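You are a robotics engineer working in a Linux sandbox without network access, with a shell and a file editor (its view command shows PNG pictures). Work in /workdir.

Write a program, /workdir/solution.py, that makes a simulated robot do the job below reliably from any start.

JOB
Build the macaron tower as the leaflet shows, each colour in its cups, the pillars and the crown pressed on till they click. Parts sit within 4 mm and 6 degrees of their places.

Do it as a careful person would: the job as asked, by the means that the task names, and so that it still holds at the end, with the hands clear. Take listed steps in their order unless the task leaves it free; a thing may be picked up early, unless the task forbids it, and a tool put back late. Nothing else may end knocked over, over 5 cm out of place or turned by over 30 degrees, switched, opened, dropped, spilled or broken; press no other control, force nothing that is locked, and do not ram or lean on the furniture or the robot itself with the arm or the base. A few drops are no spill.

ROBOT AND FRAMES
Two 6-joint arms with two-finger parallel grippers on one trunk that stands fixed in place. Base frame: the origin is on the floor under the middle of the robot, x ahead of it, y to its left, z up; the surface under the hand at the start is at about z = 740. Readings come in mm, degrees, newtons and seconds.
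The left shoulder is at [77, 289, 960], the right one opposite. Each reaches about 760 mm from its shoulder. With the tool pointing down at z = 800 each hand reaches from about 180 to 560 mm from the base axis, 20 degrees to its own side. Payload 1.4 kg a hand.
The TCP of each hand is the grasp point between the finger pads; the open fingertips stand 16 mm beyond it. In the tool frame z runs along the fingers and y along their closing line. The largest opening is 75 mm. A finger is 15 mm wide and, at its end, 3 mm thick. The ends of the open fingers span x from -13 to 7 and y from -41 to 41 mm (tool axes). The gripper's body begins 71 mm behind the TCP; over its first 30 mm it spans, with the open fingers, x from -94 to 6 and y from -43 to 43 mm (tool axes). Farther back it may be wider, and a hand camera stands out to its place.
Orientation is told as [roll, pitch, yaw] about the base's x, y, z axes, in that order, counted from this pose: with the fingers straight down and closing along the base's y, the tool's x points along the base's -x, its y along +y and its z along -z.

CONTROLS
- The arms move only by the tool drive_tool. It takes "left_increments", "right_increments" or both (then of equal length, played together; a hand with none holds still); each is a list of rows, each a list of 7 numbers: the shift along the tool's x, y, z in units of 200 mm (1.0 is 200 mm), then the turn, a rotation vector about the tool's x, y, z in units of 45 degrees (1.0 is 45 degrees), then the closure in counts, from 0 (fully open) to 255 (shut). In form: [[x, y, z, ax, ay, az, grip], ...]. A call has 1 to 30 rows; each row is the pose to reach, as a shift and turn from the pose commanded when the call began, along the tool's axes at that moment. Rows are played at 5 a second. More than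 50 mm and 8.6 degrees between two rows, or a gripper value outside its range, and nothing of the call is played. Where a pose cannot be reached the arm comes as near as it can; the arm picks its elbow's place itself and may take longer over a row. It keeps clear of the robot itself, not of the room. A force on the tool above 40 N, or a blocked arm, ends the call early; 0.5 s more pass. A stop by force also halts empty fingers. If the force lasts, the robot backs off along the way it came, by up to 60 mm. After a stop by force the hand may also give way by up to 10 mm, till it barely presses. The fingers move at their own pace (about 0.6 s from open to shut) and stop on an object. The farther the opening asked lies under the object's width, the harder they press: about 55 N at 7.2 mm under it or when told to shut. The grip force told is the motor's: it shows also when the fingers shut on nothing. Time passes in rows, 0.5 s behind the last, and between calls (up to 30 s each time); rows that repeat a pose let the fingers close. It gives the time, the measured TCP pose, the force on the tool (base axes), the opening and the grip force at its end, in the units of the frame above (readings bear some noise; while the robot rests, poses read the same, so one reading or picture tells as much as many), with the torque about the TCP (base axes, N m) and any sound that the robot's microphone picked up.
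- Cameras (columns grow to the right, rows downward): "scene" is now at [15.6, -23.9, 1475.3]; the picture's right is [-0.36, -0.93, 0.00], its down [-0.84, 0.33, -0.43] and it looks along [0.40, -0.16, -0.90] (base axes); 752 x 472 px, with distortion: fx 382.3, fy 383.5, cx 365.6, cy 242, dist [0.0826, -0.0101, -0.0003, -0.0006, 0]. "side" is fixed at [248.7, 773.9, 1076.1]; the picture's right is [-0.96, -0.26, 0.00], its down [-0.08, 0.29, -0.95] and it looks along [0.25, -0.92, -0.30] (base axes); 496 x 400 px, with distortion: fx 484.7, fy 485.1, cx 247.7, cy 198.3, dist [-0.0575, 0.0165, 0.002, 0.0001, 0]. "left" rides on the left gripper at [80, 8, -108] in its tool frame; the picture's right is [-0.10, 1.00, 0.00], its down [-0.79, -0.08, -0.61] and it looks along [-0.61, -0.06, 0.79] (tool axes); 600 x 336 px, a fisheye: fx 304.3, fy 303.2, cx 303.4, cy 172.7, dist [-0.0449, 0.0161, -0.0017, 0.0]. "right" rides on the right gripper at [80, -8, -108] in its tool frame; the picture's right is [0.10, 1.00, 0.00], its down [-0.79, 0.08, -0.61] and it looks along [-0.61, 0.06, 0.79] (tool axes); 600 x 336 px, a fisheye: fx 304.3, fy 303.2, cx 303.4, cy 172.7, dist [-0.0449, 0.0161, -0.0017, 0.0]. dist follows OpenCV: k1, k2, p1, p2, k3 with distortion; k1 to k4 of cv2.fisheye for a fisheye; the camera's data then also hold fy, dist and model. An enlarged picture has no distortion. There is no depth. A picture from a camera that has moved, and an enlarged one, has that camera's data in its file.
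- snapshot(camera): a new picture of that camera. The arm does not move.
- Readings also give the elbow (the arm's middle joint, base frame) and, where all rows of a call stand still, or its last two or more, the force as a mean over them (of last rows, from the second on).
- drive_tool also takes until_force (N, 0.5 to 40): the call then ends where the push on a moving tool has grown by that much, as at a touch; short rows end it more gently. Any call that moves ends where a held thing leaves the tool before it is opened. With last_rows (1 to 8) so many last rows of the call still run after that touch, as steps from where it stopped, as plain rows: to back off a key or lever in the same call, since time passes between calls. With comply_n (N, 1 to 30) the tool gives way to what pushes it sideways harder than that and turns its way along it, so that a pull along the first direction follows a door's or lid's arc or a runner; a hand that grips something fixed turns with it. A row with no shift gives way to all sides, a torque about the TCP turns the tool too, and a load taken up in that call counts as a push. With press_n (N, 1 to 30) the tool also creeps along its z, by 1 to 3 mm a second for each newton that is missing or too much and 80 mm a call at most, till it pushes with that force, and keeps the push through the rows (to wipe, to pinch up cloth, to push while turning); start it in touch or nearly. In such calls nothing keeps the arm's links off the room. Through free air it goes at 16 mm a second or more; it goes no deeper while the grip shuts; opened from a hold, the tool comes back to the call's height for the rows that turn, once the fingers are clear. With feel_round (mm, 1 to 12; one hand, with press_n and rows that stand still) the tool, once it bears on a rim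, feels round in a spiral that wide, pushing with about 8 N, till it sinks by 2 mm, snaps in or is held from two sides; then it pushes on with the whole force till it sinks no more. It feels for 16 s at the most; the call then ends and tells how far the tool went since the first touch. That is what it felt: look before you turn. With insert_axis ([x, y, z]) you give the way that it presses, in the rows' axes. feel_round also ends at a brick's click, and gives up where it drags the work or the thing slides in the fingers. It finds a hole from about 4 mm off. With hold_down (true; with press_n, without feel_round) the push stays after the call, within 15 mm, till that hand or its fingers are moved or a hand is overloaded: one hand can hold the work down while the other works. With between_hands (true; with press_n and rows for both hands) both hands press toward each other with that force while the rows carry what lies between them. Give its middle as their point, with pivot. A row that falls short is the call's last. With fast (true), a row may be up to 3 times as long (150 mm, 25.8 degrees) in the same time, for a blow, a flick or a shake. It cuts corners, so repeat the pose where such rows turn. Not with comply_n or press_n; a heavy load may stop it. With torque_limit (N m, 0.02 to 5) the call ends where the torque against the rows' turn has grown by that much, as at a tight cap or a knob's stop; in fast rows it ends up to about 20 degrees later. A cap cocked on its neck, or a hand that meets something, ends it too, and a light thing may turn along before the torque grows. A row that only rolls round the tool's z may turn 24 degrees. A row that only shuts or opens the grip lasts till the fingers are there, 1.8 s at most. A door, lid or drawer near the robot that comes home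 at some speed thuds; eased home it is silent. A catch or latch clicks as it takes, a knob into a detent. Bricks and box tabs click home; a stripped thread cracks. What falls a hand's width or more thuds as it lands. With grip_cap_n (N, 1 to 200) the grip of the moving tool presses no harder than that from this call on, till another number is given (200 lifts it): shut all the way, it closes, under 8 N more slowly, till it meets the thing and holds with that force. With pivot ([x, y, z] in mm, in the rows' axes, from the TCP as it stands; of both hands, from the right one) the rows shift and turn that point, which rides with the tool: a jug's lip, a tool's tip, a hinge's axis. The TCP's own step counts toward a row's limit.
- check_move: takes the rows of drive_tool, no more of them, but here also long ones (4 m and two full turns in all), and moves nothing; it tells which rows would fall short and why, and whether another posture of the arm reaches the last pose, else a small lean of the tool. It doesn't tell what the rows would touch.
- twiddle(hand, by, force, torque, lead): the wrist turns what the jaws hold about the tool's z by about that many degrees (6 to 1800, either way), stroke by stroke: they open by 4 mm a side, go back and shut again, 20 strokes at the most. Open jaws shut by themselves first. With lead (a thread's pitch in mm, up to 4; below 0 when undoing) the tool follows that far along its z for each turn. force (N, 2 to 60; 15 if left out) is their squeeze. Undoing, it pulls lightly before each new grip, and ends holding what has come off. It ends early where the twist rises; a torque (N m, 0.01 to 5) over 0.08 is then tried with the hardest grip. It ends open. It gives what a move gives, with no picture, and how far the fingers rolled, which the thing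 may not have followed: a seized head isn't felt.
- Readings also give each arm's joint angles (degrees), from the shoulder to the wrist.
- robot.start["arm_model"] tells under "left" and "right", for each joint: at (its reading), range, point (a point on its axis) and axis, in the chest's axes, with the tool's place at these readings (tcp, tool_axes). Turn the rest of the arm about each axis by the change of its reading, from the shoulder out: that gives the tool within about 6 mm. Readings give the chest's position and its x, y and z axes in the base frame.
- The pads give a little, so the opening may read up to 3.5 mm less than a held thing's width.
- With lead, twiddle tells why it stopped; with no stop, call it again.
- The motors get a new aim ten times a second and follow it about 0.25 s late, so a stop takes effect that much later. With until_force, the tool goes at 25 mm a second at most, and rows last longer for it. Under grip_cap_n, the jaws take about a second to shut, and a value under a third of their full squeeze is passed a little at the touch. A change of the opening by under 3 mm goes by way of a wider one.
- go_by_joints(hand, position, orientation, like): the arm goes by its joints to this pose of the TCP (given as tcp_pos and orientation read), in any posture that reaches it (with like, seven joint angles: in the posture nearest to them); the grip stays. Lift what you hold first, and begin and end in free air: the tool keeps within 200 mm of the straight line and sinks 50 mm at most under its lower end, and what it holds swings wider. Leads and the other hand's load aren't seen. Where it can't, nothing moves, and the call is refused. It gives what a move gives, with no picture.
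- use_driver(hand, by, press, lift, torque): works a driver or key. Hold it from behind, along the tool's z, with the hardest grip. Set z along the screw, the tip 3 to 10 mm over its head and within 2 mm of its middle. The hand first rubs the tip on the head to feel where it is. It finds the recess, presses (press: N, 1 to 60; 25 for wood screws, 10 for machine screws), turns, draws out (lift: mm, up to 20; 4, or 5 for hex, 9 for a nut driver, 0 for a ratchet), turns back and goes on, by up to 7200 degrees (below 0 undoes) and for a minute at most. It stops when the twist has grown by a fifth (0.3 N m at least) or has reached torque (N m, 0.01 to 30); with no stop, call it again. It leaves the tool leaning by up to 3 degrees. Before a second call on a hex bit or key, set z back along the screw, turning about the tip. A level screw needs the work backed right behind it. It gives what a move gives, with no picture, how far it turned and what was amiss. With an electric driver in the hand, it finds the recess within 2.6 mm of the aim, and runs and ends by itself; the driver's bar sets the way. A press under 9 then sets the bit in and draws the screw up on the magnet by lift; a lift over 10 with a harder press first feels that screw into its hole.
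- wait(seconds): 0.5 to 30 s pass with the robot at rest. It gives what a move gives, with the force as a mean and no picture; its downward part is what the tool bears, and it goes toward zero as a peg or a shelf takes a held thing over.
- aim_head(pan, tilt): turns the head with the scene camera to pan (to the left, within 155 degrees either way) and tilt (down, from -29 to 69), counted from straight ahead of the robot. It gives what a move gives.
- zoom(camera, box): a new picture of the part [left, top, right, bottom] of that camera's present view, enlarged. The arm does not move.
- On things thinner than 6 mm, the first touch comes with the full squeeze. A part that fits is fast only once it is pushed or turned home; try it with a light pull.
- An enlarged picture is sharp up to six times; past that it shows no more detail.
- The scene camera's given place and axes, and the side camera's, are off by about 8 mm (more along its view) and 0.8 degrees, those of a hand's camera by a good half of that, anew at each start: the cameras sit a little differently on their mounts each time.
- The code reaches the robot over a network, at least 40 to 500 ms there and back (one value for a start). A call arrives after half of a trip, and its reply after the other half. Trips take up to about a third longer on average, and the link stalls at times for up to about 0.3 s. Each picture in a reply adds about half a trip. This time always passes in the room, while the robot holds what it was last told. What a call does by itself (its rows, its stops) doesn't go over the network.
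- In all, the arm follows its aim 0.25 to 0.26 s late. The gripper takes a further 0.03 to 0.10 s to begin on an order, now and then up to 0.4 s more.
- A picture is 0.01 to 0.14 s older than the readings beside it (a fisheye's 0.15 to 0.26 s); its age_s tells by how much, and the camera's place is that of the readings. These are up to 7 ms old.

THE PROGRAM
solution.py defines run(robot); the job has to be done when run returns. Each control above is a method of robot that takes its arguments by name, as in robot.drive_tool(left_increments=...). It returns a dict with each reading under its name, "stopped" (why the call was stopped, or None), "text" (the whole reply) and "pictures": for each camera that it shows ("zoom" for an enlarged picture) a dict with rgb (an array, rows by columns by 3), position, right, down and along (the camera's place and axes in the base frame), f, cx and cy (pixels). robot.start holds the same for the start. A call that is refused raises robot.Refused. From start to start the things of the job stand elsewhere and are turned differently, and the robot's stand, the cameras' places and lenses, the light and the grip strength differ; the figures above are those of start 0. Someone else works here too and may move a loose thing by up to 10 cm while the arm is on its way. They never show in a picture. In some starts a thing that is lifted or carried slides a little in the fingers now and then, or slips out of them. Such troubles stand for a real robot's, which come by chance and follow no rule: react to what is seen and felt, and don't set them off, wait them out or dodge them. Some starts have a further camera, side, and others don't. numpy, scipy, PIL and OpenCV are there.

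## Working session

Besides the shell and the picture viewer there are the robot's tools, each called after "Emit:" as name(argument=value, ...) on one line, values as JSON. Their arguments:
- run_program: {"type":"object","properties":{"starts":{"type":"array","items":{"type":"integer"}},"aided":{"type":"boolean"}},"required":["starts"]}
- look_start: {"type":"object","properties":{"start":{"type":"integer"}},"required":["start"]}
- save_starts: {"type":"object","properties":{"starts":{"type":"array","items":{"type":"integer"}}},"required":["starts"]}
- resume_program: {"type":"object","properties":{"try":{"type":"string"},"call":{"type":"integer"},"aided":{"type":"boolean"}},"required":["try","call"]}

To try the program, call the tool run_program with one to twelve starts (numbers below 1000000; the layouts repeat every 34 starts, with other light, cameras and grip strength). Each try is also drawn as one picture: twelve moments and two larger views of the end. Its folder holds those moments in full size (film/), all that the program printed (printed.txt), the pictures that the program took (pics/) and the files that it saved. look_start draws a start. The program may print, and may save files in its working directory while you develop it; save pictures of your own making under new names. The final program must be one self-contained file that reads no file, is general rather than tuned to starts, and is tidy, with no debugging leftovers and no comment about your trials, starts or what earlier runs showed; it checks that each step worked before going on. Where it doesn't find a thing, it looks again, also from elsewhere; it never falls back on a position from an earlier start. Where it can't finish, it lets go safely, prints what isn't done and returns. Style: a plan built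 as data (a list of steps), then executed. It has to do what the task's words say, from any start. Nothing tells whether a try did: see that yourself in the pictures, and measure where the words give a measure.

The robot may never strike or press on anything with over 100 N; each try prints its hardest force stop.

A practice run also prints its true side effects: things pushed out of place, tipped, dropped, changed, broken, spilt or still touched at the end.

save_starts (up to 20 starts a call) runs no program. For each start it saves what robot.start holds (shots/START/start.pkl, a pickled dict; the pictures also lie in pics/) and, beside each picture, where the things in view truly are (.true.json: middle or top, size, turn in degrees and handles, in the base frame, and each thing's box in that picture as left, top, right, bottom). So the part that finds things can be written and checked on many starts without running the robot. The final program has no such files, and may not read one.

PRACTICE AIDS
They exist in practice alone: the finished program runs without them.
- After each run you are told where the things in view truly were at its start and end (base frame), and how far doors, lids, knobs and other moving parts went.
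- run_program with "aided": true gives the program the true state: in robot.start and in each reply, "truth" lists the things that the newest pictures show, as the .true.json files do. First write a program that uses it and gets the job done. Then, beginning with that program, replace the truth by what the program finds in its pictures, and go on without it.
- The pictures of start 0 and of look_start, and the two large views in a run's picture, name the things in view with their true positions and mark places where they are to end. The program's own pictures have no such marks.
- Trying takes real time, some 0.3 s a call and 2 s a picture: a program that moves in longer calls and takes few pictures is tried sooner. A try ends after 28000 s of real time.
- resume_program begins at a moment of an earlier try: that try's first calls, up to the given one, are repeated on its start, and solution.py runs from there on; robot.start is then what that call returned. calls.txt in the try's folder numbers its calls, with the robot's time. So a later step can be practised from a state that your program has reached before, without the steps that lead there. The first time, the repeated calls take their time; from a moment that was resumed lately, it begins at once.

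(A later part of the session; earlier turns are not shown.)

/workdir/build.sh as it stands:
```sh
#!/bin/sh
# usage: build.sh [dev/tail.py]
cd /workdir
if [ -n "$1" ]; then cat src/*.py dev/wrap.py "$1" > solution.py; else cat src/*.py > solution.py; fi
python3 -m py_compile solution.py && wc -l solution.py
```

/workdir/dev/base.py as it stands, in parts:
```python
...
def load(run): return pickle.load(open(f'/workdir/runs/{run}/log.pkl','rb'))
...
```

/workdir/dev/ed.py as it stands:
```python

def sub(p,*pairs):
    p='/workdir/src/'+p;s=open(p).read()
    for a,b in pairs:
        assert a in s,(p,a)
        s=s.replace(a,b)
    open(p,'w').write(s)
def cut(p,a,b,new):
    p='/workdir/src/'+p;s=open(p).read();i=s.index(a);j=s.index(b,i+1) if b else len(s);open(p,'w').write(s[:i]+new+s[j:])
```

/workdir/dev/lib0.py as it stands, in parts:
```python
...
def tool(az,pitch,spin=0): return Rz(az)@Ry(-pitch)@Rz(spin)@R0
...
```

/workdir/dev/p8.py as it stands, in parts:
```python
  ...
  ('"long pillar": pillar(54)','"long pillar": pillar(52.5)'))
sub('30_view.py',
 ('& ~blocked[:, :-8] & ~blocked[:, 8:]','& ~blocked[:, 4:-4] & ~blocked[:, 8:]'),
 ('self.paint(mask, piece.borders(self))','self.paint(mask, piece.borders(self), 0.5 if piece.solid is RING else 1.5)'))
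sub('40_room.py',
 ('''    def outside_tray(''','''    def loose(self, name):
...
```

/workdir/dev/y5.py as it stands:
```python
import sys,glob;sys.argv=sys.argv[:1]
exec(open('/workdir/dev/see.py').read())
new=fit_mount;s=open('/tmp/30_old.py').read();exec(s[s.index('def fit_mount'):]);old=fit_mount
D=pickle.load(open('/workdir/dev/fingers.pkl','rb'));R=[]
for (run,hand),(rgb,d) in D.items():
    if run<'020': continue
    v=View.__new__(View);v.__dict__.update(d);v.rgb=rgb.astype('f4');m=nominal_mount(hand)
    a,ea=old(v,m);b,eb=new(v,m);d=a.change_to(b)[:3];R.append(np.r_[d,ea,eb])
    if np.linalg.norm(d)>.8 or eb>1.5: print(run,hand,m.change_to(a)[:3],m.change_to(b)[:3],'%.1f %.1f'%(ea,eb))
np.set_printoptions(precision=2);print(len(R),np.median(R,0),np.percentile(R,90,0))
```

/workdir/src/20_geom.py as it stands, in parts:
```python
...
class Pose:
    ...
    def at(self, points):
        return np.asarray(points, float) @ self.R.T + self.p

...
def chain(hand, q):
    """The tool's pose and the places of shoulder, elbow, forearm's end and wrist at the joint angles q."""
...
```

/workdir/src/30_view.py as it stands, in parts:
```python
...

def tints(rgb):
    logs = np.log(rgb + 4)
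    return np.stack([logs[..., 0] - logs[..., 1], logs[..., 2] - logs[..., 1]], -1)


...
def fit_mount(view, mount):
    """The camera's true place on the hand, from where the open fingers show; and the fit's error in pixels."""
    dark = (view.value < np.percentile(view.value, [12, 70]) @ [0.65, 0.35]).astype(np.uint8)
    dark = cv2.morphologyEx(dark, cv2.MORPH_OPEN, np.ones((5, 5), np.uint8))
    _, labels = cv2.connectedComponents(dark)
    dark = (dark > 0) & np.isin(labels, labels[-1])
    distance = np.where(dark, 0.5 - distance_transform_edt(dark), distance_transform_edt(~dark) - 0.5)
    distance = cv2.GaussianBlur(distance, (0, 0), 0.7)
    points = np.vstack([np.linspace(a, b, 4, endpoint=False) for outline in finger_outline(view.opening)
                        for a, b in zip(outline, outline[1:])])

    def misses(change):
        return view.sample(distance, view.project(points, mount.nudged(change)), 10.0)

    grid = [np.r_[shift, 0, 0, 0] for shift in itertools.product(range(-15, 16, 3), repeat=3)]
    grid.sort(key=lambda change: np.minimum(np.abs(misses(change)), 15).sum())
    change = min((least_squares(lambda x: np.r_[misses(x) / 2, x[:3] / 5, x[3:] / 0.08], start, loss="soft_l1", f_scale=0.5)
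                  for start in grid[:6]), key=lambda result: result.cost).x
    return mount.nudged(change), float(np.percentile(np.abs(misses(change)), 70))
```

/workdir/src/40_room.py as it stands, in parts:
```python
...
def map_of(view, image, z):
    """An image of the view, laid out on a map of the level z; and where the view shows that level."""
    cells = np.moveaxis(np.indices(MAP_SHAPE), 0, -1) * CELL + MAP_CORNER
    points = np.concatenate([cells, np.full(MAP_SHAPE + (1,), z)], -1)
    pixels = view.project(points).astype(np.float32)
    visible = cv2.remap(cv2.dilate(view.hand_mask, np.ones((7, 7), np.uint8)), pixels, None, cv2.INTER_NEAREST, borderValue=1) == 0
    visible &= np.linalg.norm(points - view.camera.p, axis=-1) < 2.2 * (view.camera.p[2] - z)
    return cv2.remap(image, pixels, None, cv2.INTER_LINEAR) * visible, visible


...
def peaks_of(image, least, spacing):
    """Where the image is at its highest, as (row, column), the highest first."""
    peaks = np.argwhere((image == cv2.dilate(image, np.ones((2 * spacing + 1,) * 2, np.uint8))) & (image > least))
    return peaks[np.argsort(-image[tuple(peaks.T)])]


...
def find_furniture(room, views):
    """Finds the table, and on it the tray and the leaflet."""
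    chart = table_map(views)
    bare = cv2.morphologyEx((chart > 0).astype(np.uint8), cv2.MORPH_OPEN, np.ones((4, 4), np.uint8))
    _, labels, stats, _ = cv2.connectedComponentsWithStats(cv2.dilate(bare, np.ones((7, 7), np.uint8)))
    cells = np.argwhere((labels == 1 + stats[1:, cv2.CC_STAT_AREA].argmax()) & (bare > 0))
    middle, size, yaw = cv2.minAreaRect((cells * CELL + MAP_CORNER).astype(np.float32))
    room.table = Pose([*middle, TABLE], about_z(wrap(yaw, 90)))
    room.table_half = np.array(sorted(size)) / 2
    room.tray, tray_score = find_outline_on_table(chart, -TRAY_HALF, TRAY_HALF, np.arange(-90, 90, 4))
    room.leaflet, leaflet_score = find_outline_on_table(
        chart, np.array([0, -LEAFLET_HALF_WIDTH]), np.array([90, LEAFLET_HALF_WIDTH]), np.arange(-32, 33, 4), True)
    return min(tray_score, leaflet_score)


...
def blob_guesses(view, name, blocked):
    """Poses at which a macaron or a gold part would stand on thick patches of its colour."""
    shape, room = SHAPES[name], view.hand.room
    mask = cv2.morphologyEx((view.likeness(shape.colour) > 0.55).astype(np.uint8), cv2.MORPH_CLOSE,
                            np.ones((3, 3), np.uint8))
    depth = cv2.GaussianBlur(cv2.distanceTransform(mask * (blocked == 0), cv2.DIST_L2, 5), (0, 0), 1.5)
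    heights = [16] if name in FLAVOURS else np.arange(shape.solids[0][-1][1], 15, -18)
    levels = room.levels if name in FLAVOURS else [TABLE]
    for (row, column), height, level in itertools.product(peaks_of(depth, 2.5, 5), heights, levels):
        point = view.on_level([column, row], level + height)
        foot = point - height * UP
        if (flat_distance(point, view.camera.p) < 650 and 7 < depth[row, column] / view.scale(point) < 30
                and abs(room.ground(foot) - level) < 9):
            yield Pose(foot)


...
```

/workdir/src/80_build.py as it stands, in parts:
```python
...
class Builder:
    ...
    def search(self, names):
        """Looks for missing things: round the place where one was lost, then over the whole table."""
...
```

```bash
cd /workdir && cat > dev/x.py <<'E'
from ed import *
cut('30_view.py','    dark = (view.value < np.percentile','    distance = np.where','''    low, high = np.percentile(view.value, [12, 70])
    core = cv2.morphologyEx((view.value < 0.65 * low + 0.35 * high).astype(np.uint8), cv2.MORPH_OPEN, square(5))
    _, labels = cv2.connectedComponents(core)
    dark = (cv2.dilate(core * np.isin(labels, labels[-1]), square(7)) > 0) & (view.value < (low + high) / 2)
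''')
sub('30_view.py',('def tints(rgb):','''def square(size):
    return np.ones((size, size), np.uint8)


def tints(rgb):'''))
sub('40_room.py',('np.ones((7, 7), np.uint8)','square(7)'),('np.ones((4, 4), np.uint8)','square(4)'),('np.ones((2 * spacing + 1,) * 2, np.uint8)','square(2 * spacing + 1)'),
 ('''cv2.MORPH_CLOSE,
                            np.ones((3, 3), np.uint8))''','cv2.MORPH_CLOSE, square(3))'),('np.ones((3, 3), np.uint8)','square(3)'))
E
cd dev; python3 x.py; cd ..; ./build.sh dev/full.py; python3 dev/y5.py; echo; awk '/STEP 2 /{f=1} f' runs/031_start14/notes.txt | head -30 | cut -c1-330
```

```text
2123 solution.py
030_start5 left [ 21.55  10.96 -24.61] [ 0.08 -1.65 11.48] 1.7 1.0
031_start5 left [ 13.15   5.07 -10.43] [ 0.06 -1.65 11.5 ] 1.9 1.0
95 [-0.    0.    0.    0.5   0.79] [0.02 0.07 0.06 0.63 1.02]

[89] STEP 2 ('fill', 'pink', 'base', 120) t 223.8
[89]  take pink [193.6 207.1 740.1] right lean 20 cost 17.8 -> [ 371.9 -245.7  759.6]
[91]   >> {} right hand out of reach, approached as far as the arm can: row 2 (row 2: the arm would meet the robot's body; short by 5.0 mm and 1.0 degrees) at [202.6 202.2 811.1] F [-1.4 -2.1  1.2]
[91]   !! TROUBLE in locate : the right hand was stopped: a row fell short
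[92]  take pink [193.6 207.1 740.1] right lean 20 cost 32.8 -> [ 371.9 -245.7  759.6]
[93]   >> {} right hand out of reach, approached as far as the arm can: row 1 (row 1: the arm would meet the robot's body; short by 32.0 mm and 2.0 degrees) at [202.  202.1 848.6] F [2.6 3.7 0.3]
[93]   !! TROUBLE in locate : the right hand was stopped: a row fell short
[94]  take pink [193.6 207.1 740.1] right lean 20 cost 47.8 -> [ 371.9 -245.7  759.6]
[95]   >> {} right hand out of reach, approached as far as the arm can: row 2 (row 2: the arm would meet the robot's body; short by 16.0 mm and 0.0 degrees) at [199.8 205.3 876. ] F [1.8 1.7 0.5]
[95]   !! TROUBLE in locate : the right hand was stopped: a row fell short
[96]  take pink [193.6 207.1 740.1] right lean 20 cost 62.8 -> [ 371.9 -245.7  759.6]
[97]   >> {} right hand out of reach, approached as far as the arm can: row 4 (row 4: the arm would meet the robot's body; short by 19.0 mm and 0.0 degrees) at [194.  203.9 868. ] F [ 2.9  4.7 -0.6]
[97]   !! TROUBLE in locate : the right hand was stopped: a row fell short
[98]  take pink [193.6 207.1 740.1] right lean 20 cost 77.8 -> [ 371.9 -245.7  759.6]
[99]   >> {} right hand out of reach, approached as far as the arm can: row 4 (row 4: the arm would meet the robot's body; short by 15.0 mm and 1.0 degrees) at [196.5 204.2 866.5] F [ 2.3  6.8 -0.1]
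[99]   !! TROUBLE in locate : the right hand was stopped: a row fell short
[100]  take pink [193.6 207.1 740.1] right lean 20 cost 92.8 -> [ 371.9 -245.7  759.6]
[101]   >> {} right hand out of reach, approached as far as the arm can: row 4 (row 4: the arm would meet the robot's body; short by 11.0 mm and 0.0 degrees) at [195.9 201.8 868.8] F [2.1 4.3 0.6]
[101]   !! TROUBLE in locate : the right hand was stopped: a row fell short
[102]  take pink [193.6 207.1 740.1] right lean 20 cost 107.8 -> [ 371.9 -245.7  759.6]
[103]   >> {} right hand out of reach, approached as far as the arm can: row 17 (row 17: the arm would meet the robot's body; short by 33.0 mm and 2.0 degrees) at [195.  179.1 878.5] F [-2.5 -5.5 -0.2]
[103]   !! TROUBLE in locate : the right hand was stopped: a row fell short
[104]  take pink [193.6 207.1 740.1] right lean 20 cost 122.8 -> [ 371.9 -245.7  759.6]
[105]   >> {} right hand out of reach, approached as far as the arm can: row 14 (row 14: the arm would meet the robot's body; short by 5.0 mm and 0.0 degrees) at [199.5 183.2 877.9] F [-2.8 -6.  -0.7]
[105]   !! TROUBLE in locate : the right hand was stopped: a row fell short
[106]  take pink [193.6 207.1 740.1] right lean 20 cost 137.8 -> [ 371.9 -245.7  759.6]
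[107]   >> {} right hand out of reach, approached as far as the arm can: row 2 (row 2: the arm would meet the robot's body; short by 13.0 mm and 1.0 degrees) at [198.7 190.9 879.8] F [0.  0.6 0.5]
[107]   !! TROUBLE in locate : the right hand was stopped: a row fell short
[107]  take pink [193.6 207.1 740.1] right lean 20 cost 152.8 -> [ 371.9 -245.7  759.6]
[108]   >> {} right hand out of reach, approached as far as the arm can: row 6 (row 6: the arm would meet the robot's body; short by 24.0 mm and 1.0 degrees) at [198.6 199.  876.8] F [1.  1.1 1.8]
```

```bash
cd /workdir && cat > dev/y6.py <<'E'
import sys,glob;sys.argv=sys.argv[:1]
exec(open('/workdir/dev/see.py').read())
np.set_printoptions(precision=0)
for run in sorted(glob.glob('/workdir/runs/0[123]*')):
    run=os.path.basename(run)
    try: L=load(run)
    except Exception: continue
    for i,e in enumerate(L):
        t=e['r'].get('text') or ''
        if "meet the" in t or "other arm" in t:
            h='left' if 'left_increments' in e.get('k',{}) else 'right'
            if e['c']!='drive_tool': continue
            q=np.array(e['r'][h+'_joint angles'])[[0,1,3,4,5,6]];tool,J,ax=chain(h,q)
            print(run,i,h,q,'tcp',tool.p,'elb',J[1],'kn',J[2],'wr',J[3],'cam',tool.at([80,0,-108]),'palm',tool.at([-94,0,-80]),re.search(r'would meet[^;]*',t).group(0)[11:])
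E
python3 dev/y6.py | cut -c1-230 | head -40; ls runs/031_start14/film
```

```text
011_start0 14 right [ 50. -38. 138.  59. 122.  -3.] tcp [ 220. -249.  968.] elb [ -32. -411. 1167.] kn [ 129. -217. 1183.] wr [ 146. -197. 1114.] cam [ 110. -297. 1028.] palm [ 226. -169. 1062.] the robot's body
011_start0 16 right [ 50. -38. 138.  59. 122.  -3.] tcp [ 220. -249.  968.] elb [ -32. -411. 1167.] kn [ 129. -217. 1183.] wr [ 146. -197. 1114.] cam [ 110. -297. 1028.] palm [ 226. -169. 1062.] the robot's body
011_start0 18 right [ 50. -38. 138.  59. 122.  -3.] tcp [ 220. -249.  968.] elb [ -32. -411. 1167.] kn [ 129. -217. 1183.] wr [ 146. -197. 1114.] cam [ 110. -297. 1028.] palm [ 226. -169. 1062.] the robot's body
012_start24 11 right [  3. -46. 143.  48.  83. -15.] tcp [ 246. -283.  954.] elb [-108. -308. 1145.] kn [ 142. -296. 1174.] wr [ 185. -294. 1114.] cam [ 124. -322.  994.] palm [ 272. -267. 1073.] the robot's body
012_start24 13 right [  3. -46. 143.  48.  83. -15.] tcp [ 246. -282.  953.] elb [-108. -309. 1145.] kn [ 142. -296. 1174.] wr [ 185. -294. 1114.] cam [ 124. -322.  994.] palm [ 271. -266. 1073.] the robot's body
012_start24 15 right [  3. -46. 143.  48.  83. -15.] tcp [ 245. -282.  953.] elb [-108. -309. 1145.] kn [ 142. -296. 1174.] wr [ 184. -293. 1114.] cam [ 124. -321.  994.] palm [ 271. -266. 1073.] the robot's body
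017_start14 101 right [61. 42. 99. 46. 88. 19.] tcp [201.  -5. 771.] elb [ 155. -128. 1156.] kn [ 251.   48. 1004.] wr [247.  40. 930.] cam [150. -47. 888.] palm [277.  65. 839.] the robot's body
017_start14 105 right [61. 42. 99. 47. 89. 19.] tcp [202.  -4. 773.] elb [ 154. -128. 1157.] kn [ 252.   49. 1006.] wr [247.  41. 932.] cam [151. -47. 890.] palm [278.  65. 841.] the robot's body
017_start14 108 right [61. 37. 97. 52. 89. 19.] tcp [200.  -4. 807.] elb [ 146. -142. 1170.] kn [ 250.   48. 1040.] wr [246.  40. 967.] cam [149. -47. 924.] palm [276.  66. 875.] the robot's body
031_start14 91 right [65. 63. 52. 60. 71. 98.] tcp [193. 217. 812.] elb [ 166.  -68. 1079.] kn [ 269.  157. 1029.] wr [272. 162. 955.] cam [157. 236. 941.] palm [289. 155. 857.] the robot's body
031_start14 93 right [65. 62. 46. 68. 71. 98.] tcp [193. 217. 850.] elb [ 165.  -70. 1085.] kn [ 270.  158. 1066.] wr [272. 163. 992.] cam [157. 236. 978.] palm [289. 155. 894.] the robot's body
031_start14 95 right [66. 62. 40. 74. 71. 99.] tcp [190. 221. 877.] elb [ 164.  -70. 1085.] kn [ 268.  160. 1093.] wr [ 270.  165. 1019.] cam [ 155.  239. 1006.] palm [287. 157. 921.] the robot's body
031_start14 97 right [ 66.  62.  42.  73.  71. 100.] tcp [184. 219. 869.] elb [ 162.  -69. 1085.] kn [ 264.  162. 1085.] wr [ 265.  166. 1011.] cam [151. 240. 998.] palm [281. 156. 913.] the robot's body
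031_start14 99 right [ 66.  63.  39.  75.  71. 100.] tcp [186. 219. 868.] elb [ 164.  -66. 1079.] kn [ 266.  164. 1084.] wr [ 267.  168. 1010.] cam [153. 242. 996.] palm [283. 157. 912.] the robot's body
031_start14 101 right [ 66.  61.  44.  72.  71. 100.] tcp [186. 217. 870.] elb [ 162.  -72. 1090.] kn [ 264.  159. 1086.] wr [ 266.  163. 1012.] cam [152. 237. 998.] palm [282. 154. 914.] the robot's body
031_start14 103 right [ 66.  50.  59.  65.  76. 100.] tcp [186. 195. 879.] elb [ 150.  -95. 1128.] kn [ 251.  135. 1102.] wr [ 254.  141. 1028.] cam [ 141.  216. 1004.] palm [278. 131. 932.] the robot's body
031_start14 105 right [ 66.  51.  58.  65.  76. 100.] tcp [191. 199. 879.] elb [ 152.  -94. 1125.] kn [ 254.  136. 1101.] wr [ 257.  143. 1028.] cam [ 145.  218. 1004.] palm [282. 134. 931.] the robot's body
031_start14 107 right [ 66.  55.  51.  69.  74. 100.] tcp [189. 206. 881.] elb [ 156.  -84. 1111.] kn [ 259.  146. 1101.] wr [ 261.  152. 1027.] cam [ 148.  227. 1007.] palm [283. 143. 931.] the robot's body
031_start14 108 right [ 66.  60.  43.  74.  73. 100.] tcp [188. 214. 877.] elb [ 161.  -72. 1092.] kn [ 263.  158. 1096.] wr [ 265.  162. 1022.] cam [ 151.  237. 1005.] palm [283. 152. 925.] the robot's body
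031_start14 110 right [ 66.  63.  38.  76.  71. 100.] tcp [187. 220. 872.] elb [ 164.  -66. 1079.] kn [ 266.  164. 1089.] wr [ 267.  168. 1015.] cam [ 153.  242. 1000.] palm [283. 157. 917.] the robot's body
031_start14 112 right [66. 62. 41. 74. 70. 99.] tcp [185. 221. 876.] elb [ 162.  -69. 1085.] kn [ 265.  162. 1091.] wr [ 267.  166. 1017.] cam [ 152.  240. 1004.] palm [282. 158. 919.] the robot's body
00_0s.png
01_19s.png
02_35s.png
03_55s.png
04_75s.png
05_89s.png
06_140s.png
07_159s.png
08_190s.png
09_224s.png
10_250s.png
11_290s.png
```

```bash
cd /workdir && cat dev/pl.py; cat dev/map.py; tail -12 runs/031_start10/notes.txt | cut -c1-150;  grep STEP runs/031_start10/notes.txt | tail -3; grep -n "purple" runs/031_start10/notes.txt | head -20 | cut -c1-150
```

```text
# pl.py RUN[:call]... : plays the rest of the plan on the model alone
exec(open('/workdir/dev/base.py').read());include('map')
np.set_printoptions(precision=0,suppress=True,linewidth=200)
def slant_of(w): return 'lean %.0f tilt %.0f'%(np.degrees(np.arccos(-w.grasp.R[2,2])),np.degrees(np.arcsin(w.grasp.R[2,1])))
def play(b,s,quiet=True):
    def move(t,w):
        d=lambda p:flat_distance(p,SHOULDER[w.hand.name])
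        if not quiet or d(t.pose.p)>675 or t.name!=cur[0][1]: print('   ','DRAG' if w.dragged else 'carry',t.name,t.pose.p[:2],'%.0f'%d(t.pose.p),w.hand.name,slant_of(w),'cost %.0f'%w.cost,'->',w.goal.p[:2],'%.0f'%d(w.goal.p))
        t.pose=w.goal.shifted(-DRAG_SLIP*unit(w.goal.p-t.pose.p)) if w.dragged else w.goal
    held=[];cur=[None];b.move=move;b.search=lambda n:None;b.take=lambda t,w:held.append(t)
    for h in b.hands: h.snags=[];h.load=None
    for step in PLAN[s['step']:]:
        cur[0]=step
        try: w=b.fetch(step)
        except Trouble as e: print('   FAIL',step,e);return False
        t=held[-1];t.pose=place_for(step,b.room);t.host=b.room.one(step[2])
        if w.cost>16: print('    hard',step,w.hand.name,slant_of(w),'%.0f'%w.cost)
    return True
if __name__=='__main__':
  for a in sys.argv[1:]:
    run,_,c=a.partition(':');b,s=builder(run,int(c) if c else None);t=time.time();print(a);play(b,s);print('    %.0f s'%(time.time()-t),flush=True)
# map.py RUN[:call]... : the model of the room from above
exec(open('/workdir/dev/base.py').read());include('see')
COL=dict(pink=(180,130,255),yellow=(0,220,255),green=(80,200,100),brown=(40,70,120),purple=(200,80,150),blue=(230,150,50),gold=(0,150,200),white=(235,235,235))
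def builder(run,call=None):
    S=pickle.load(open(f'/workdir/runs/{run}/states.pkl','rb'));s=S[call or max(S)];b=Builder(FakeRobot(dict(s['readings'])));load_state(b,s);return b,s
def plan_view(b,k=.62):
    im=np.full((int(720*k),int(1270*k),3),255,'u1');u=lambda p:(int((470-p[1])*k),int((870-p[0])*k));r=b.room
    sq=np.array([(1,1),(1,-1),(-1,-1),(-1,1)])
    for P,half,c in((r.table,r.table_half,(220,190,160)),(r.tray,TRAY_HALF,(200,210,210))): cv2.fillPoly(im,[np.array([u(p) for p in P.at(np.c_[sq*half,np.zeros(4)])])],c)
    cv2.fillPoly(im,[np.array([u(p) for p in r.leaflet.at(np.c_[sq*[LEAFLET_DEPTH/2,LEAFLET_HALF_WIDTH]+[LEAFLET_DEPTH/2,0],np.zeros(4)])])],(150,150,150))
    for h in SIDE:
        for R in(690,740): cv2.circle(im,u(SHOULDER[h]),int(R*k),(0,0,255) if h=='left' else (255,0,0),1)
    for t in sorted(r.things,key=lambda t:t.pose.p[2]):
        cv2.circle(im,u(t.pose.p),int(t.shape.radius*k),COL[t.shape.colour],-1);cv2.circle(im,u(t.pose.p),int(t.shape.radius*k),(0,0,0),1)
        d=min(flat_distance(t.pose.p,SHOULDER[h]) for h in SIDE)
        if d>670: cv2.putText(im,'%d'%d,u(t.pose.p+[25,15,0]),0,.4,(0,0,0),1)
    return im
if __name__=='__main__':
    ims=[]
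    for a in sys.argv[1:]:
        run,_,c=a.partition(':');b,s=builder(run,int(c) if c else None);im=plan_view(b);cv2.putText(im,a,(5,15),0,.5,(0,0,0),1);ims.append(im)
    sheet(ims,2)
    ~~~~~~~~~~~~^^^^^^^^^^^^^^^^^^^^^^^^^^^^^^^^^^^^^^^^^^^^^^^^^^^^^
  File "solution.py", line 2072, in g
    try: r=f(*a,**k)
           ~^^^^^^^^
  File "solution.py", line 1937, in attempt
    way = self.fetch(step)
  File "solution.py", line 1933, in fetch
    self.bring_nearer(min(things, key=lambda thing: thing.pose.p[0]), goal)
    ~~~~~~~~~~~~~~~~~^^^^^^^^^^^^^^^^^^^^^^^^^^^^^^^^^^^^^^^^^^^^^^^^^^^^^^
  File "solution.py", line 1917, in bring_nearer
    raise Trouble(f"the {thing.name} is out of reach")
<run_path>.Trouble: the purple is out of reach
[325] STEP 14 ('fill', 'purple', 'small tier', 30) t 620.0
[342] STEP 15 ('fill', 'purple', 'small tier', 150) t 649.5
[357] STEP 16 ('fill', 'purple', 'small tier', 270) t 673.6
244:[325] STEP 14 ('fill', 'purple', 'small tier', 30) t 620.0
245:[325]  take purple [431.8  32.4 743.2] right lean 0 cost 2.1 -> [ 378.3 -232.2  889.1]
247:[329]   located purple [-1.7 -0.   2.7  0.1]
258:[342]   VERDICT purple [ 0.  -0.5  0.1] 1.00 72
259:[342] STEP 15 ('fill', 'purple', 'small tier', 150) t 649.5
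260:[342]  take purple [253.6 130.  744.7] right lean 0 cost 1.3 -> [ 375.7 -158.2  889.2]
261:[344]   located purple [-1.5 -0.2  3.8  0. ]
272:[357]   VERDICT purple [0.7 0.9 0.1] 0.93 67
273:[357] STEP 16 ('fill', 'purple', 'small tier', 270) t 673.6
274:[357]   !! TROUBLE in attempt : the purple is out of reach
275:[357]   !! TROUBLE in attempt : the purple is out of reach
276:[357]   !! TROUBLE in attempt : the purple is out of reach
277:[357]   !! TROUBLE in attempt : the purple is out of reach
278:[357]   !! TROUBLE in attempt : the purple is out of reach
279:[357]   !! TROUBLE in attempt : the purple is out of reach
280:[357]   !! TROUBLE in attempt : the purple is out of reach
281:[357]   !! TROUBLE in attempt : the purple is out of reach
282:[357]   !! TROUBLE in attempt : the purple is out of reach
283:[357]   !! TROUBLE in attempt : the purple is out of reach
284:[357]   !! TROUBLE in attempt : the purple is out of reach
```

```bash
cd /workdir && python3 dev/map.py 031_start10 031_start14 031_start17 031_start23; cat dev/far.py | head -20; ls shots | wc -l
```

```text
exec(open('/workdir/dev/base.py').read())
for s in range(34):
    o=[]
    for n,p in truth(s):
        d={h:flat_distance(SHOULDER[h],p.p) for h in SHOULDER}; h=min(d,key=d.get)
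        if d[h]>660: o.append(f'{n} {p.p[:2].astype(int)} {h[0]} {d[h]:.0f}')
    if o: print(s,*o,sep=' | ')
# tip reach
for lean in (50,57,63,70):
  for swing in (-10,0,10,20):
    best=0
    for r in np.arange(650,800,2.):
        tip=np.array([60+r,300,758.]);R=tool_axes(swing,lean,-90);q=inverse('left',Pose(tip-R@[7,0,16],R))
        if q is not None and q[2]>21 and abs(q[3])<85: best=r
    print(lean,swing,best,end='; ')
  print()
34
```

View /workdir/dev/t.png

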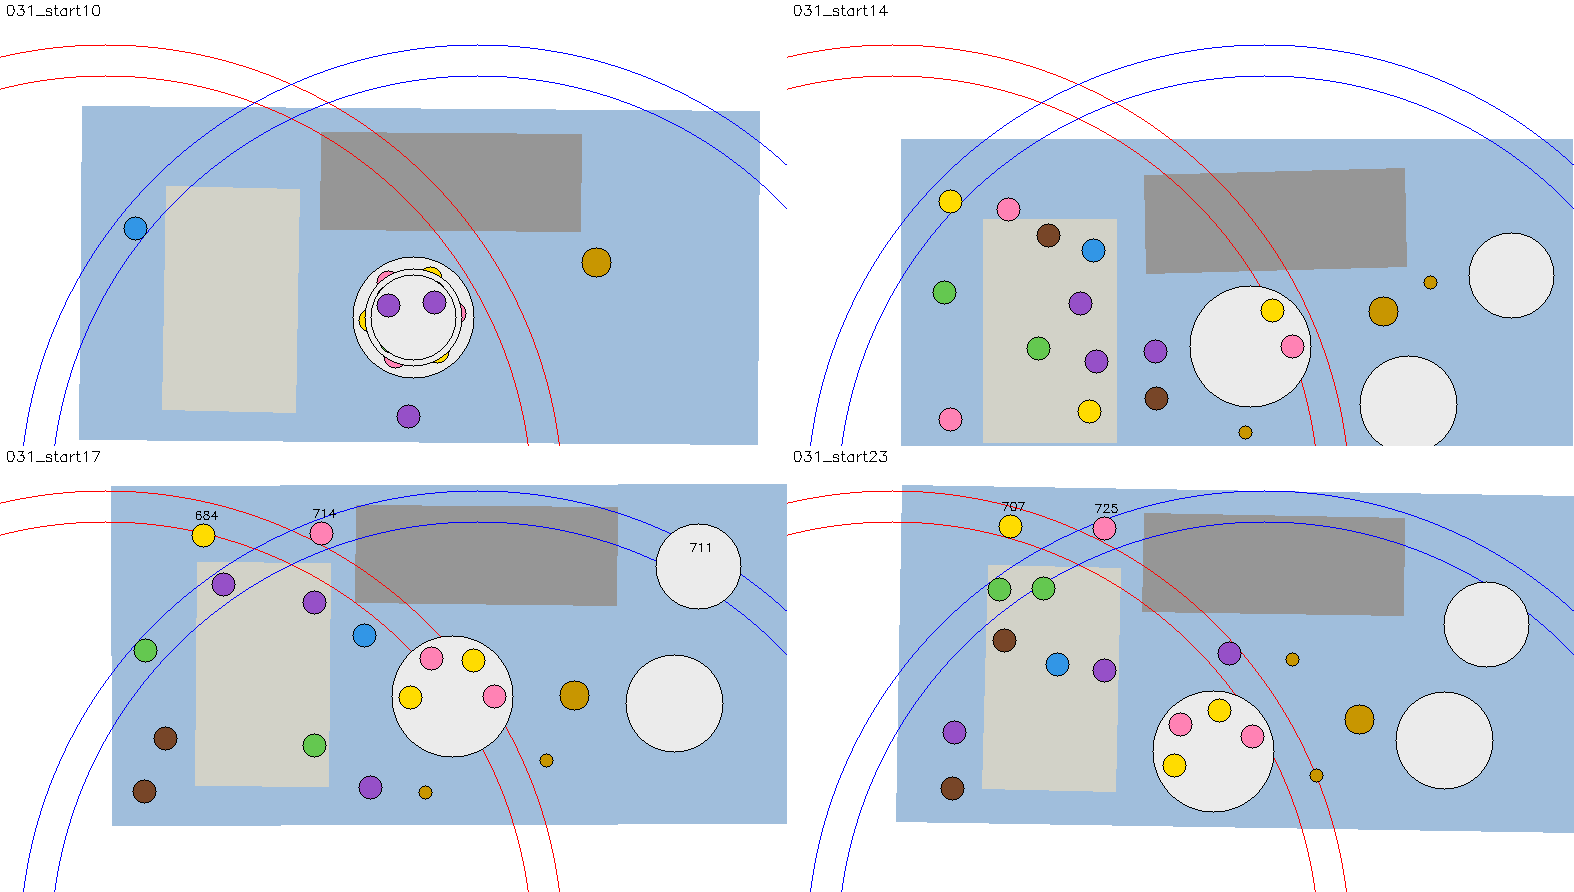

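```bash
cd /workdir && awk '/STEP 4 /{f=1} f' runs/031_start17/notes.txt | grep -v "^ \|^Trace" | head -60 | cut -c1-150
```

```text
[185] STEP 4 ('fill', 'pink', 'base', 240) t 370.3
[185]  DRAG pink [729.  -49.3 738.9] right lean 57 cost 9.8 -> [709.2 -29.5 738.9]
[186]   jaw 0 [-0.6 -0.1  0.3]
[188]   located pink [ 3.5 -0.2  2.5 -0.2]
[190]   settled 0 [ 0.8 -0.1  2.8]
[191]   touch [ 2.5  1.9  7.   0.4 -0.9  0.3] F [-0.9 -0.8  1.8]
[192]   touch [ 3.6 -0.5  9.1  0.3 -1.2 -0.2] F [ 4.5  2.2 -2. ]
[199]   located pink [-6.3 -4.5  1.3 -0.1]
[199]   dragged to [715.  -42.7 742.7]
[199]  DRAG pink [715.  -42.7 742.7] right lean 57 cost 4.5 -> [711.3 -15.  742.7]
[200]   jaw 0 [-1.2  0.5  1.2]
[205]   located pink [ 1.1 -0.6  0.3 -0.5]
[207]   settled 0 [ 1.2 -0.6  0.9]
[208]   touch [ 4.   0.8  8.7  0.4 -1.1  0.1] F [-1.6 -0.5  1.4]
[209]   touch [ 4.9 -0.4  8.5  0.4 -1.4 -0. ] F [-4.4 -3.   2.4]
[211]   located pink [-1.9 -2.3  2.  -0.3]
[211]   dragged to [712.  -29.8 745. ]
[211]  DRAG pink [712.  -29.8 745. ] right lean 57 cost 3.5 -> [708.4  -2.  745. ]
[212]   jaw 0 [-0.1 -0.5 -0.8]
[214]   located pink [ 2.1 -2.4  0.2  0.1]
[216]   settled 0 [-0.   0.   0.2]
[217]   touch [ 3.2 -0.7  6.7  0.3 -0.8 -0.4] F [-3.8 -1.9  2.1]
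[218]   touch [ 2.6 -1.2  7.3  0.1 -1.  -0.3] F [2.1 0.2 0.8]
[220]   located pink [ 0.6 -8.3  0.7 -0.2]
[220]   dragged to [712.6 -24.6 745.9]
[220]  DRAG pink [712.6 -24.6 745.9] right lean 57 cost 3.5 -> [708.9   3.2 745.9]
[221]   jaw 0 [ 0.1 -0.9 -1. ]
[223]   located pink [ 1.6 -4.  -0.  -0.1]
[225]   settled 0 [ 0.2 -0.4  1. ]
[226]   touch [ 2.6  0.6  5.9  0.2 -0.7 -0.1] F [-4.1 -2.3  2.7]
[227]   touch [ 2.8 -0.9  6.2 -0.  -1.  -0.2] F [-3.  -1.6  2. ]
[229]   located pink [ 1.4 -7.9 -0.1  0.4]
[229]   dragged to [713.5 -20.6 745.7]
[229]  DRAG pink [713.5 -20.6 745.7] right lean 57 cost 4.0 -> [709.9   7.2 745.7]
[230]   jaw 0 [-0.  -1.4 -1.5]
[232]   located pink [ 1.5 -3.8  0.6 -0.1]
[235]   settled 1 [-0.6 -2.  -3.8]
[236]   touch [ 1.9  2.4  5.6  0.3 -0.5 -0.1] F [-1.8 -1.7  1.6]
[237]   touch [ 3.1 -1.2  4.6  0.2 -0.8 -0.4] F [-7.  -5.9  4.1]
[239]   located pink [ 2.7 -4.5 -0.2 -0.9]
[239]   dragged to [715.6 -13.  746.2]
[239]  DRAG pink [715.6 -13.  746.2] right lean 57 cost 4.1 -> [704.9  12.9 746.2]
[240]   jaw 0 [ 0.1 -0.5 -0.4]
[242]   located pink [ 1.7 -3.4  0.2 -0.3]
[244]   settled 0 [ 0.  -0.5 -0.1]
[245]   touch [ 2.8  0.5  5.6  0.3 -0.8 -0.3] F [-4.9 -2.2  1.4]
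[246]   touch [ 2.5  0.8  5.3  0.2 -1.2 -0.3] F [-4.4 -3.5  2.8]
[248]   located pink [ 3.2 -3.5 -0.3 -0.9]
[248]   dragged to [714.4  -5.1 746.1]
[248]  DRAG pink [714.4  -5.1 746.1] left lean 57 cost 3.2 -> [710.7  22.6 746.1]
[251]   jaw 0 [ 0.1 -0.3  0.8]
[254]   located pink [ 1.4 -2.4 -2.9 -0. ]
[256]   settled 0 [0.1 0.6 1.4]
[257]   touch [ 2.  -0.3  4.  -0.1 -0.2 -0. ] F [-2.9  1.8  1.5]
[258]   touch [ 1.9 -0.6  5.7 -0.3 -1.   0.3] F [ 3.2 -3.  -1.8]
[260]   located pink [ 2.  -5.6  0.1  0.2]
[260]   dragged to [715.6   2.7 743.3]
[260]  DRAG pink [715.6   2.7 743.3] left lean 57 cost 3.9 -> [708.4  29.8 743.3]
[261]   jaw 0 [-0.3 -0.6 -0.4]
[263]   located pink [-0.8 -2.8 -0.4 -0.2]
```

```bash
cd /workdir && grep "STEP\|TROUBLE" runs/031_start29/notes.txt | cut -c1-120 | tail -42; awk '/STEP 18 /{f=1} f' runs/031_start29/notes.txt | grep -v "^ \|^Trace\|settled\|jaw" | head -36 | cut -c1-150
```

```text
[47] STEP 0 ('fill', 'pink', 'base', 0) t 103.8
[67]   !! TROUBLE in attempt : the pink macaron sits askew
[88] STEP 1 ('fill', 'yellow', 'base', 60) t 210.8
[111] STEP 2 ('fill', 'pink', 'base', 120) t 255.2
[145]   !! TROUBLE in attempt : the pink macaron sits askew
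[166]   !! TROUBLE in attempt : the pink macaron sits askew
[188]   !! TROUBLE in attempt : the pink macaron sits askew
[213]   !! TROUBLE in attempt : the pink macaron sits askew
[233] STEP 3 ('fill', 'yellow', 'base', 180) t 491.6
[251]   !! TROUBLE in attempt : the yellow macaron sits askew
[270] STEP 4 ('fill', 'pink', 'base', 240) t 569.1
[330] STEP 5 ('fill', 'yellow', 'base', 300) t 705.6
[355]   !! TROUBLE in attempt : the yellow macaron sits askew
[381] STEP 6 ('press', 'long pillar', 'base') t 808.0
[417] STEP 7 ('stack', 'large tier', 'long pillar') t 875.3
[440] STEP 8 ('fill', 'green', 'large tier', 45) t 926.3
[469] STEP 9 ('fill', 'brown', 'large tier', 135) t 980.2
[490] STEP 10 ('fill', 'green', 'large tier', 225) t 1019.7
[599] STEP 11 ('fill', 'brown', 'large tier', 315) t 1248.7
[633] STEP 12 ('press', 'short pillar', 'large tier') t 1325.5
[649] STEP 13 ('stack', 'small tier', 'short pillar') t 1359.2
[680] STEP 14 ('fill', 'purple', 'small tier', 30) t 1429.2
[697] STEP 15 ('fill', 'purple', 'small tier', 150) t 1460.7
[729] STEP 16 ('fill', 'purple', 'small tier', 270) t 1533.5
[760] STEP 17 ('press', 'crown', 'small tier') t 1605.5
[778] STEP 18 ('fill', 'blue', 'crown', 0) t 1645.3
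[798]   !! TROUBLE in attempt : the blue macaron sits askew
[821]   !! TROUBLE in attempt : the blue macaron sits askew
[833]   !! TROUBLE in attempt : the tower does not show where it was
[850]   !! TROUBLE in attempt : the tower does not show where it was
[873]   !! TROUBLE in attempt : the tower does not show where it was
[895]   !! TROUBLE in attempt : the tower does not show where it was
[917]   !! TROUBLE in attempt : the tower does not show where it was
[941]   !! TROUBLE in attempt : the tower does not show where it was
[963]   !! TROUBLE in attempt : the tower does not show where it was
[985]   !! TROUBLE in attempt : the tower does not show where it was
[1007]   !! TROUBLE in attempt : the tower does not show where it was
[1030]   !! TROUBLE in attempt : the tower does not show where it was
[778] STEP 18 ('fill', 'blue', 'crown', 0) t 1645.3
[778]  take blue [331.1  78.2 741.9] right lean 30 cost 7.3 -> [ 517.6 -107.8  944.1]
[783]   located blue [-0.7  0.6  2.3 -0.5]
[786]   touch [ 1.1 -0.8 -0.2 -0.1 -0.1  0.1] F [0.1 0.3 1.4]
[788]   held w 41.1 off [-0.1 -0.1 -0.2]
[791]   load [ 0.2 -0.9 -6.1  0.9 -6.3 -6.5]
[791]   tower small tier [ 1.4 -1.6 -0.8  0.3] z0 -0.7 twist 0.9 
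[793]   touch [ 0.8  0.3  1.  -0.  -0.2 -0.1] F [4.7 2.  0.9]
[797]   tower small tier [-0.4  1.   0.6 -0.6] z0 -0.1 twist 0.4 
[798]   VERDICT blue [4.5 0.6 0.2] 0.74 53
[798]   !! TROUBLE in attempt : the blue macaron sits askew
[798]  take blue [ 523.1 -107.8  944. ] right lean 30 cost 10.0 -> [ 518.6 -108.4  943.9]
[800]   tower small tier [-0.4  0.5 -0.2  0.2] z0 -0.4 twist 0.5 
[800]   located blue [-3.  -0.6  2.5  0.2]
[802]   touch [ 0.1  0.8  0.6 -0.1 -0.1  0.2] F [2.6 0.5 0.9]
[804]   held w 39.7 off [-0.2 -0.2 -2.6]
[807]   load [ 0.6 -0.1  0.3 -0.  -2.1  0.1]
[807]   tower small tier [ 1.5 -0.7 -1.2  0.4] z0 -1.6 twist 1.0 
[809]   touch [ 1.3  0.1  0.2 -0.1  0.  -0.1] F [1.1 0.4 5.1]
[811]   touch [-0.2  1.4  0.8  0.1 -0.1 -0. ] F [2.8 0.9 1.7]
[813]   touch [ 0.4 -0.9  0.6 -0.   0.1  0.1] F [3.2 1.6 2. ]
[817]   tower small tier [-0.4  1.5 -0.3  0.1] z0 -1.9 twist 1.1 
[818]   VERDICT blue [2.8 0.6 0.1] 0.56 40
[820]   tower small tier [-1.8 -0.7  3.6  0.5] z0 1.7 twist 1.5 
[821]   VERDICT blue [2.5 0.7 0. ] 0.88 63
[821]   !! TROUBLE in attempt : the blue macaron sits askew
[821]  take blue [ 520.1 -107.2  945.7] right lean 30 cost 9.6 -> [ 517.6 -107.9  945.7]
[824]   tower small tier [ 0.  0.  0. -0.] z0 1.7 twist 1.5 NOT SEEN
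[824]   located blue [-0.4 -3.1  1.   0.1]
[826]   touch [-0.3  0.3 -0.7  0.2  0.3 -0.2] F [-2.   0.   0.6]
[828]   held w 39.4 off [0.8 0.4 0.2]
[831]   load [ 0.9 -0.1  0.4 -0.1 -1.5  0.1]
[831]   tower small tier [ 0.  0.  0. -0.] z0 1.7 twist 1.5 NOT SEEN
[831]  FIND TOWER
[833]   tower small tier [ 0.  0.  0. -0.] z0 1.7 twist 1.5 NOT SEEN
[833]   tower small tier [-2.2  0.   0.7  1.5] z0 2.4 twist 3.0 
```

```bash
cd /workdir && awk '/STEP 4 /{f=1} f' runs/031_start17/notes.txt | grep -v "^ \|^Trace\|settled\|jaw" | awk 'NR>44' | head -40 | cut -c1-150; python3 dev/see.py 031_start29 797 798 820 821 831 833
```

```text
[263]   located pink [-0.8 -2.8 -0.4 -0.2]
[266]   touch [ 1.8 -1.3  3.8 -0.5 -0.5  0.1] F [-2.5  1.7  1. ]
[267]   touch [ 2.2 -1.3  6.  -0.6 -0.9  0. ] F [ 3.7 -2.4 -1.1]
[269]   located pink [ 0.5 -4.1 -0.   0.2]
[269]   dragged to [711.2  11.3 742.9]
[269]  DRAG pink [711.2  11.3 742.9] left lean 57 cost 2.9 -> [707.6  39.1 742.9]
[272]   located pink [-1.4 -3.3 -0.5  0.1]
[275]   touch [ 0.6 -1.3  4.7 -0.3 -0.8 -0. ] F [-2.9  0.5  1.3]
[276]   touch [ 2.  -1.8  6.5 -0.4 -0.9  0.2] F [ 3.8 -2.1 -1.4]
[278]   located pink [ 2.2 -2.4 -0.   0.1]
[278]   dragged to [709.9  21.4 742.4]
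[278]  DRAG pink [709.9  21.4 742.4] left lean 50 cost 2.7 -> [706.3  49.2 742.4]
[281]   located pink [-0.3 -3.7  0.1 -0.2]
[284]   touch [ 1.3 -0.8  4.2 -0.2 -0.5 -0.1] F [-3.3  1.7  3.2]
[285]   touch [ 2.7 -0.9  6.3 -0.7 -1.  -0. ] F [ 3.4 -2.  -1.6]
[287]   located pink [ 1.3 -8.   0.8  0.2]
[287]   dragged to [708.9  25.6 743.3]
[287]  DRAG pink [708.9  25.6 743.3] left lean 50 cost 2.2 -> [705.2  53.4 743.3]
[290]   located pink [-0.4 -3.  -0.6 -0.2]
[293]   touch [ 0.5 -1.6  4.5 -0.2 -0.2 -0.3] F [-3.9  1.3  0.3]
[294]   touch [ 3.4 -0.4  6.1 -0.4 -0.9  0.2] F [ 3.7 -2.2 -1.4]
[296]   located pink [ 2.6 -8.6  2.3  0.1]
[296]   dragged to [709.   29.8 745. ]
[296]  DRAG pink [709.   29.8 745. ] left lean 50 cost 2.1 -> [705.4  57.6 745. ]
[299]   located pink [-1.4 -2.4 -2.  -0.2]
[302]   touch [ 1.5 -1.6  4.1 -0.  -0.3 -0. ] F [-3.1  1.5  1.5]
[303]   touch [ 3.  -1.6  5.9 -0.1 -0.9  0.2] F [ 4.7 -1.8 -1.3]
[305]   located pink [ 2.2 -9.8  0.4 -0.3]
[305]   dragged to [707.8  33.5 743.4]
[305]  DRAG pink [707.8  33.5 743.4] left lean 50 cost 1.9 -> [707.8  61.5 743.4]
[310]   located pink [-0.5  0.  -3.2 -0.1]
[313]   touch [ 1.8 -1.8  5.4 -0.2 -0.8  0.1] F [-4.8  1.2  2.1]
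[314]   touch [ 2.4 -1.9  6.3 -0.6 -0.9  0.2] F [ 3.6 -2.5 -1.8]
[316]   MOVED pink [707.3  49.5 740.2] [707.4  33.9 740.3]
[316]   located pink [  0.1 -15.7   0.2   0.8]
[316]   dragged to [707.4  33.8 740.4]
[316]  DRAG pink [707.4  33.8 740.4] left lean 50 cost 1.9 -> [707.4  61.8 740.4]
[321]   located pink [-0.3 -4.5  1.7  0.1]
[324]   touch [ 1.8  0.2  5.1 -0.3 -0.6 -0.2] F [-3.3  1.5  2.1]
[325]   touch [ 3.  -1.8  6.8 -0.3 -1.   0.2] F [ 4.2 -2.4 -1. ]
```

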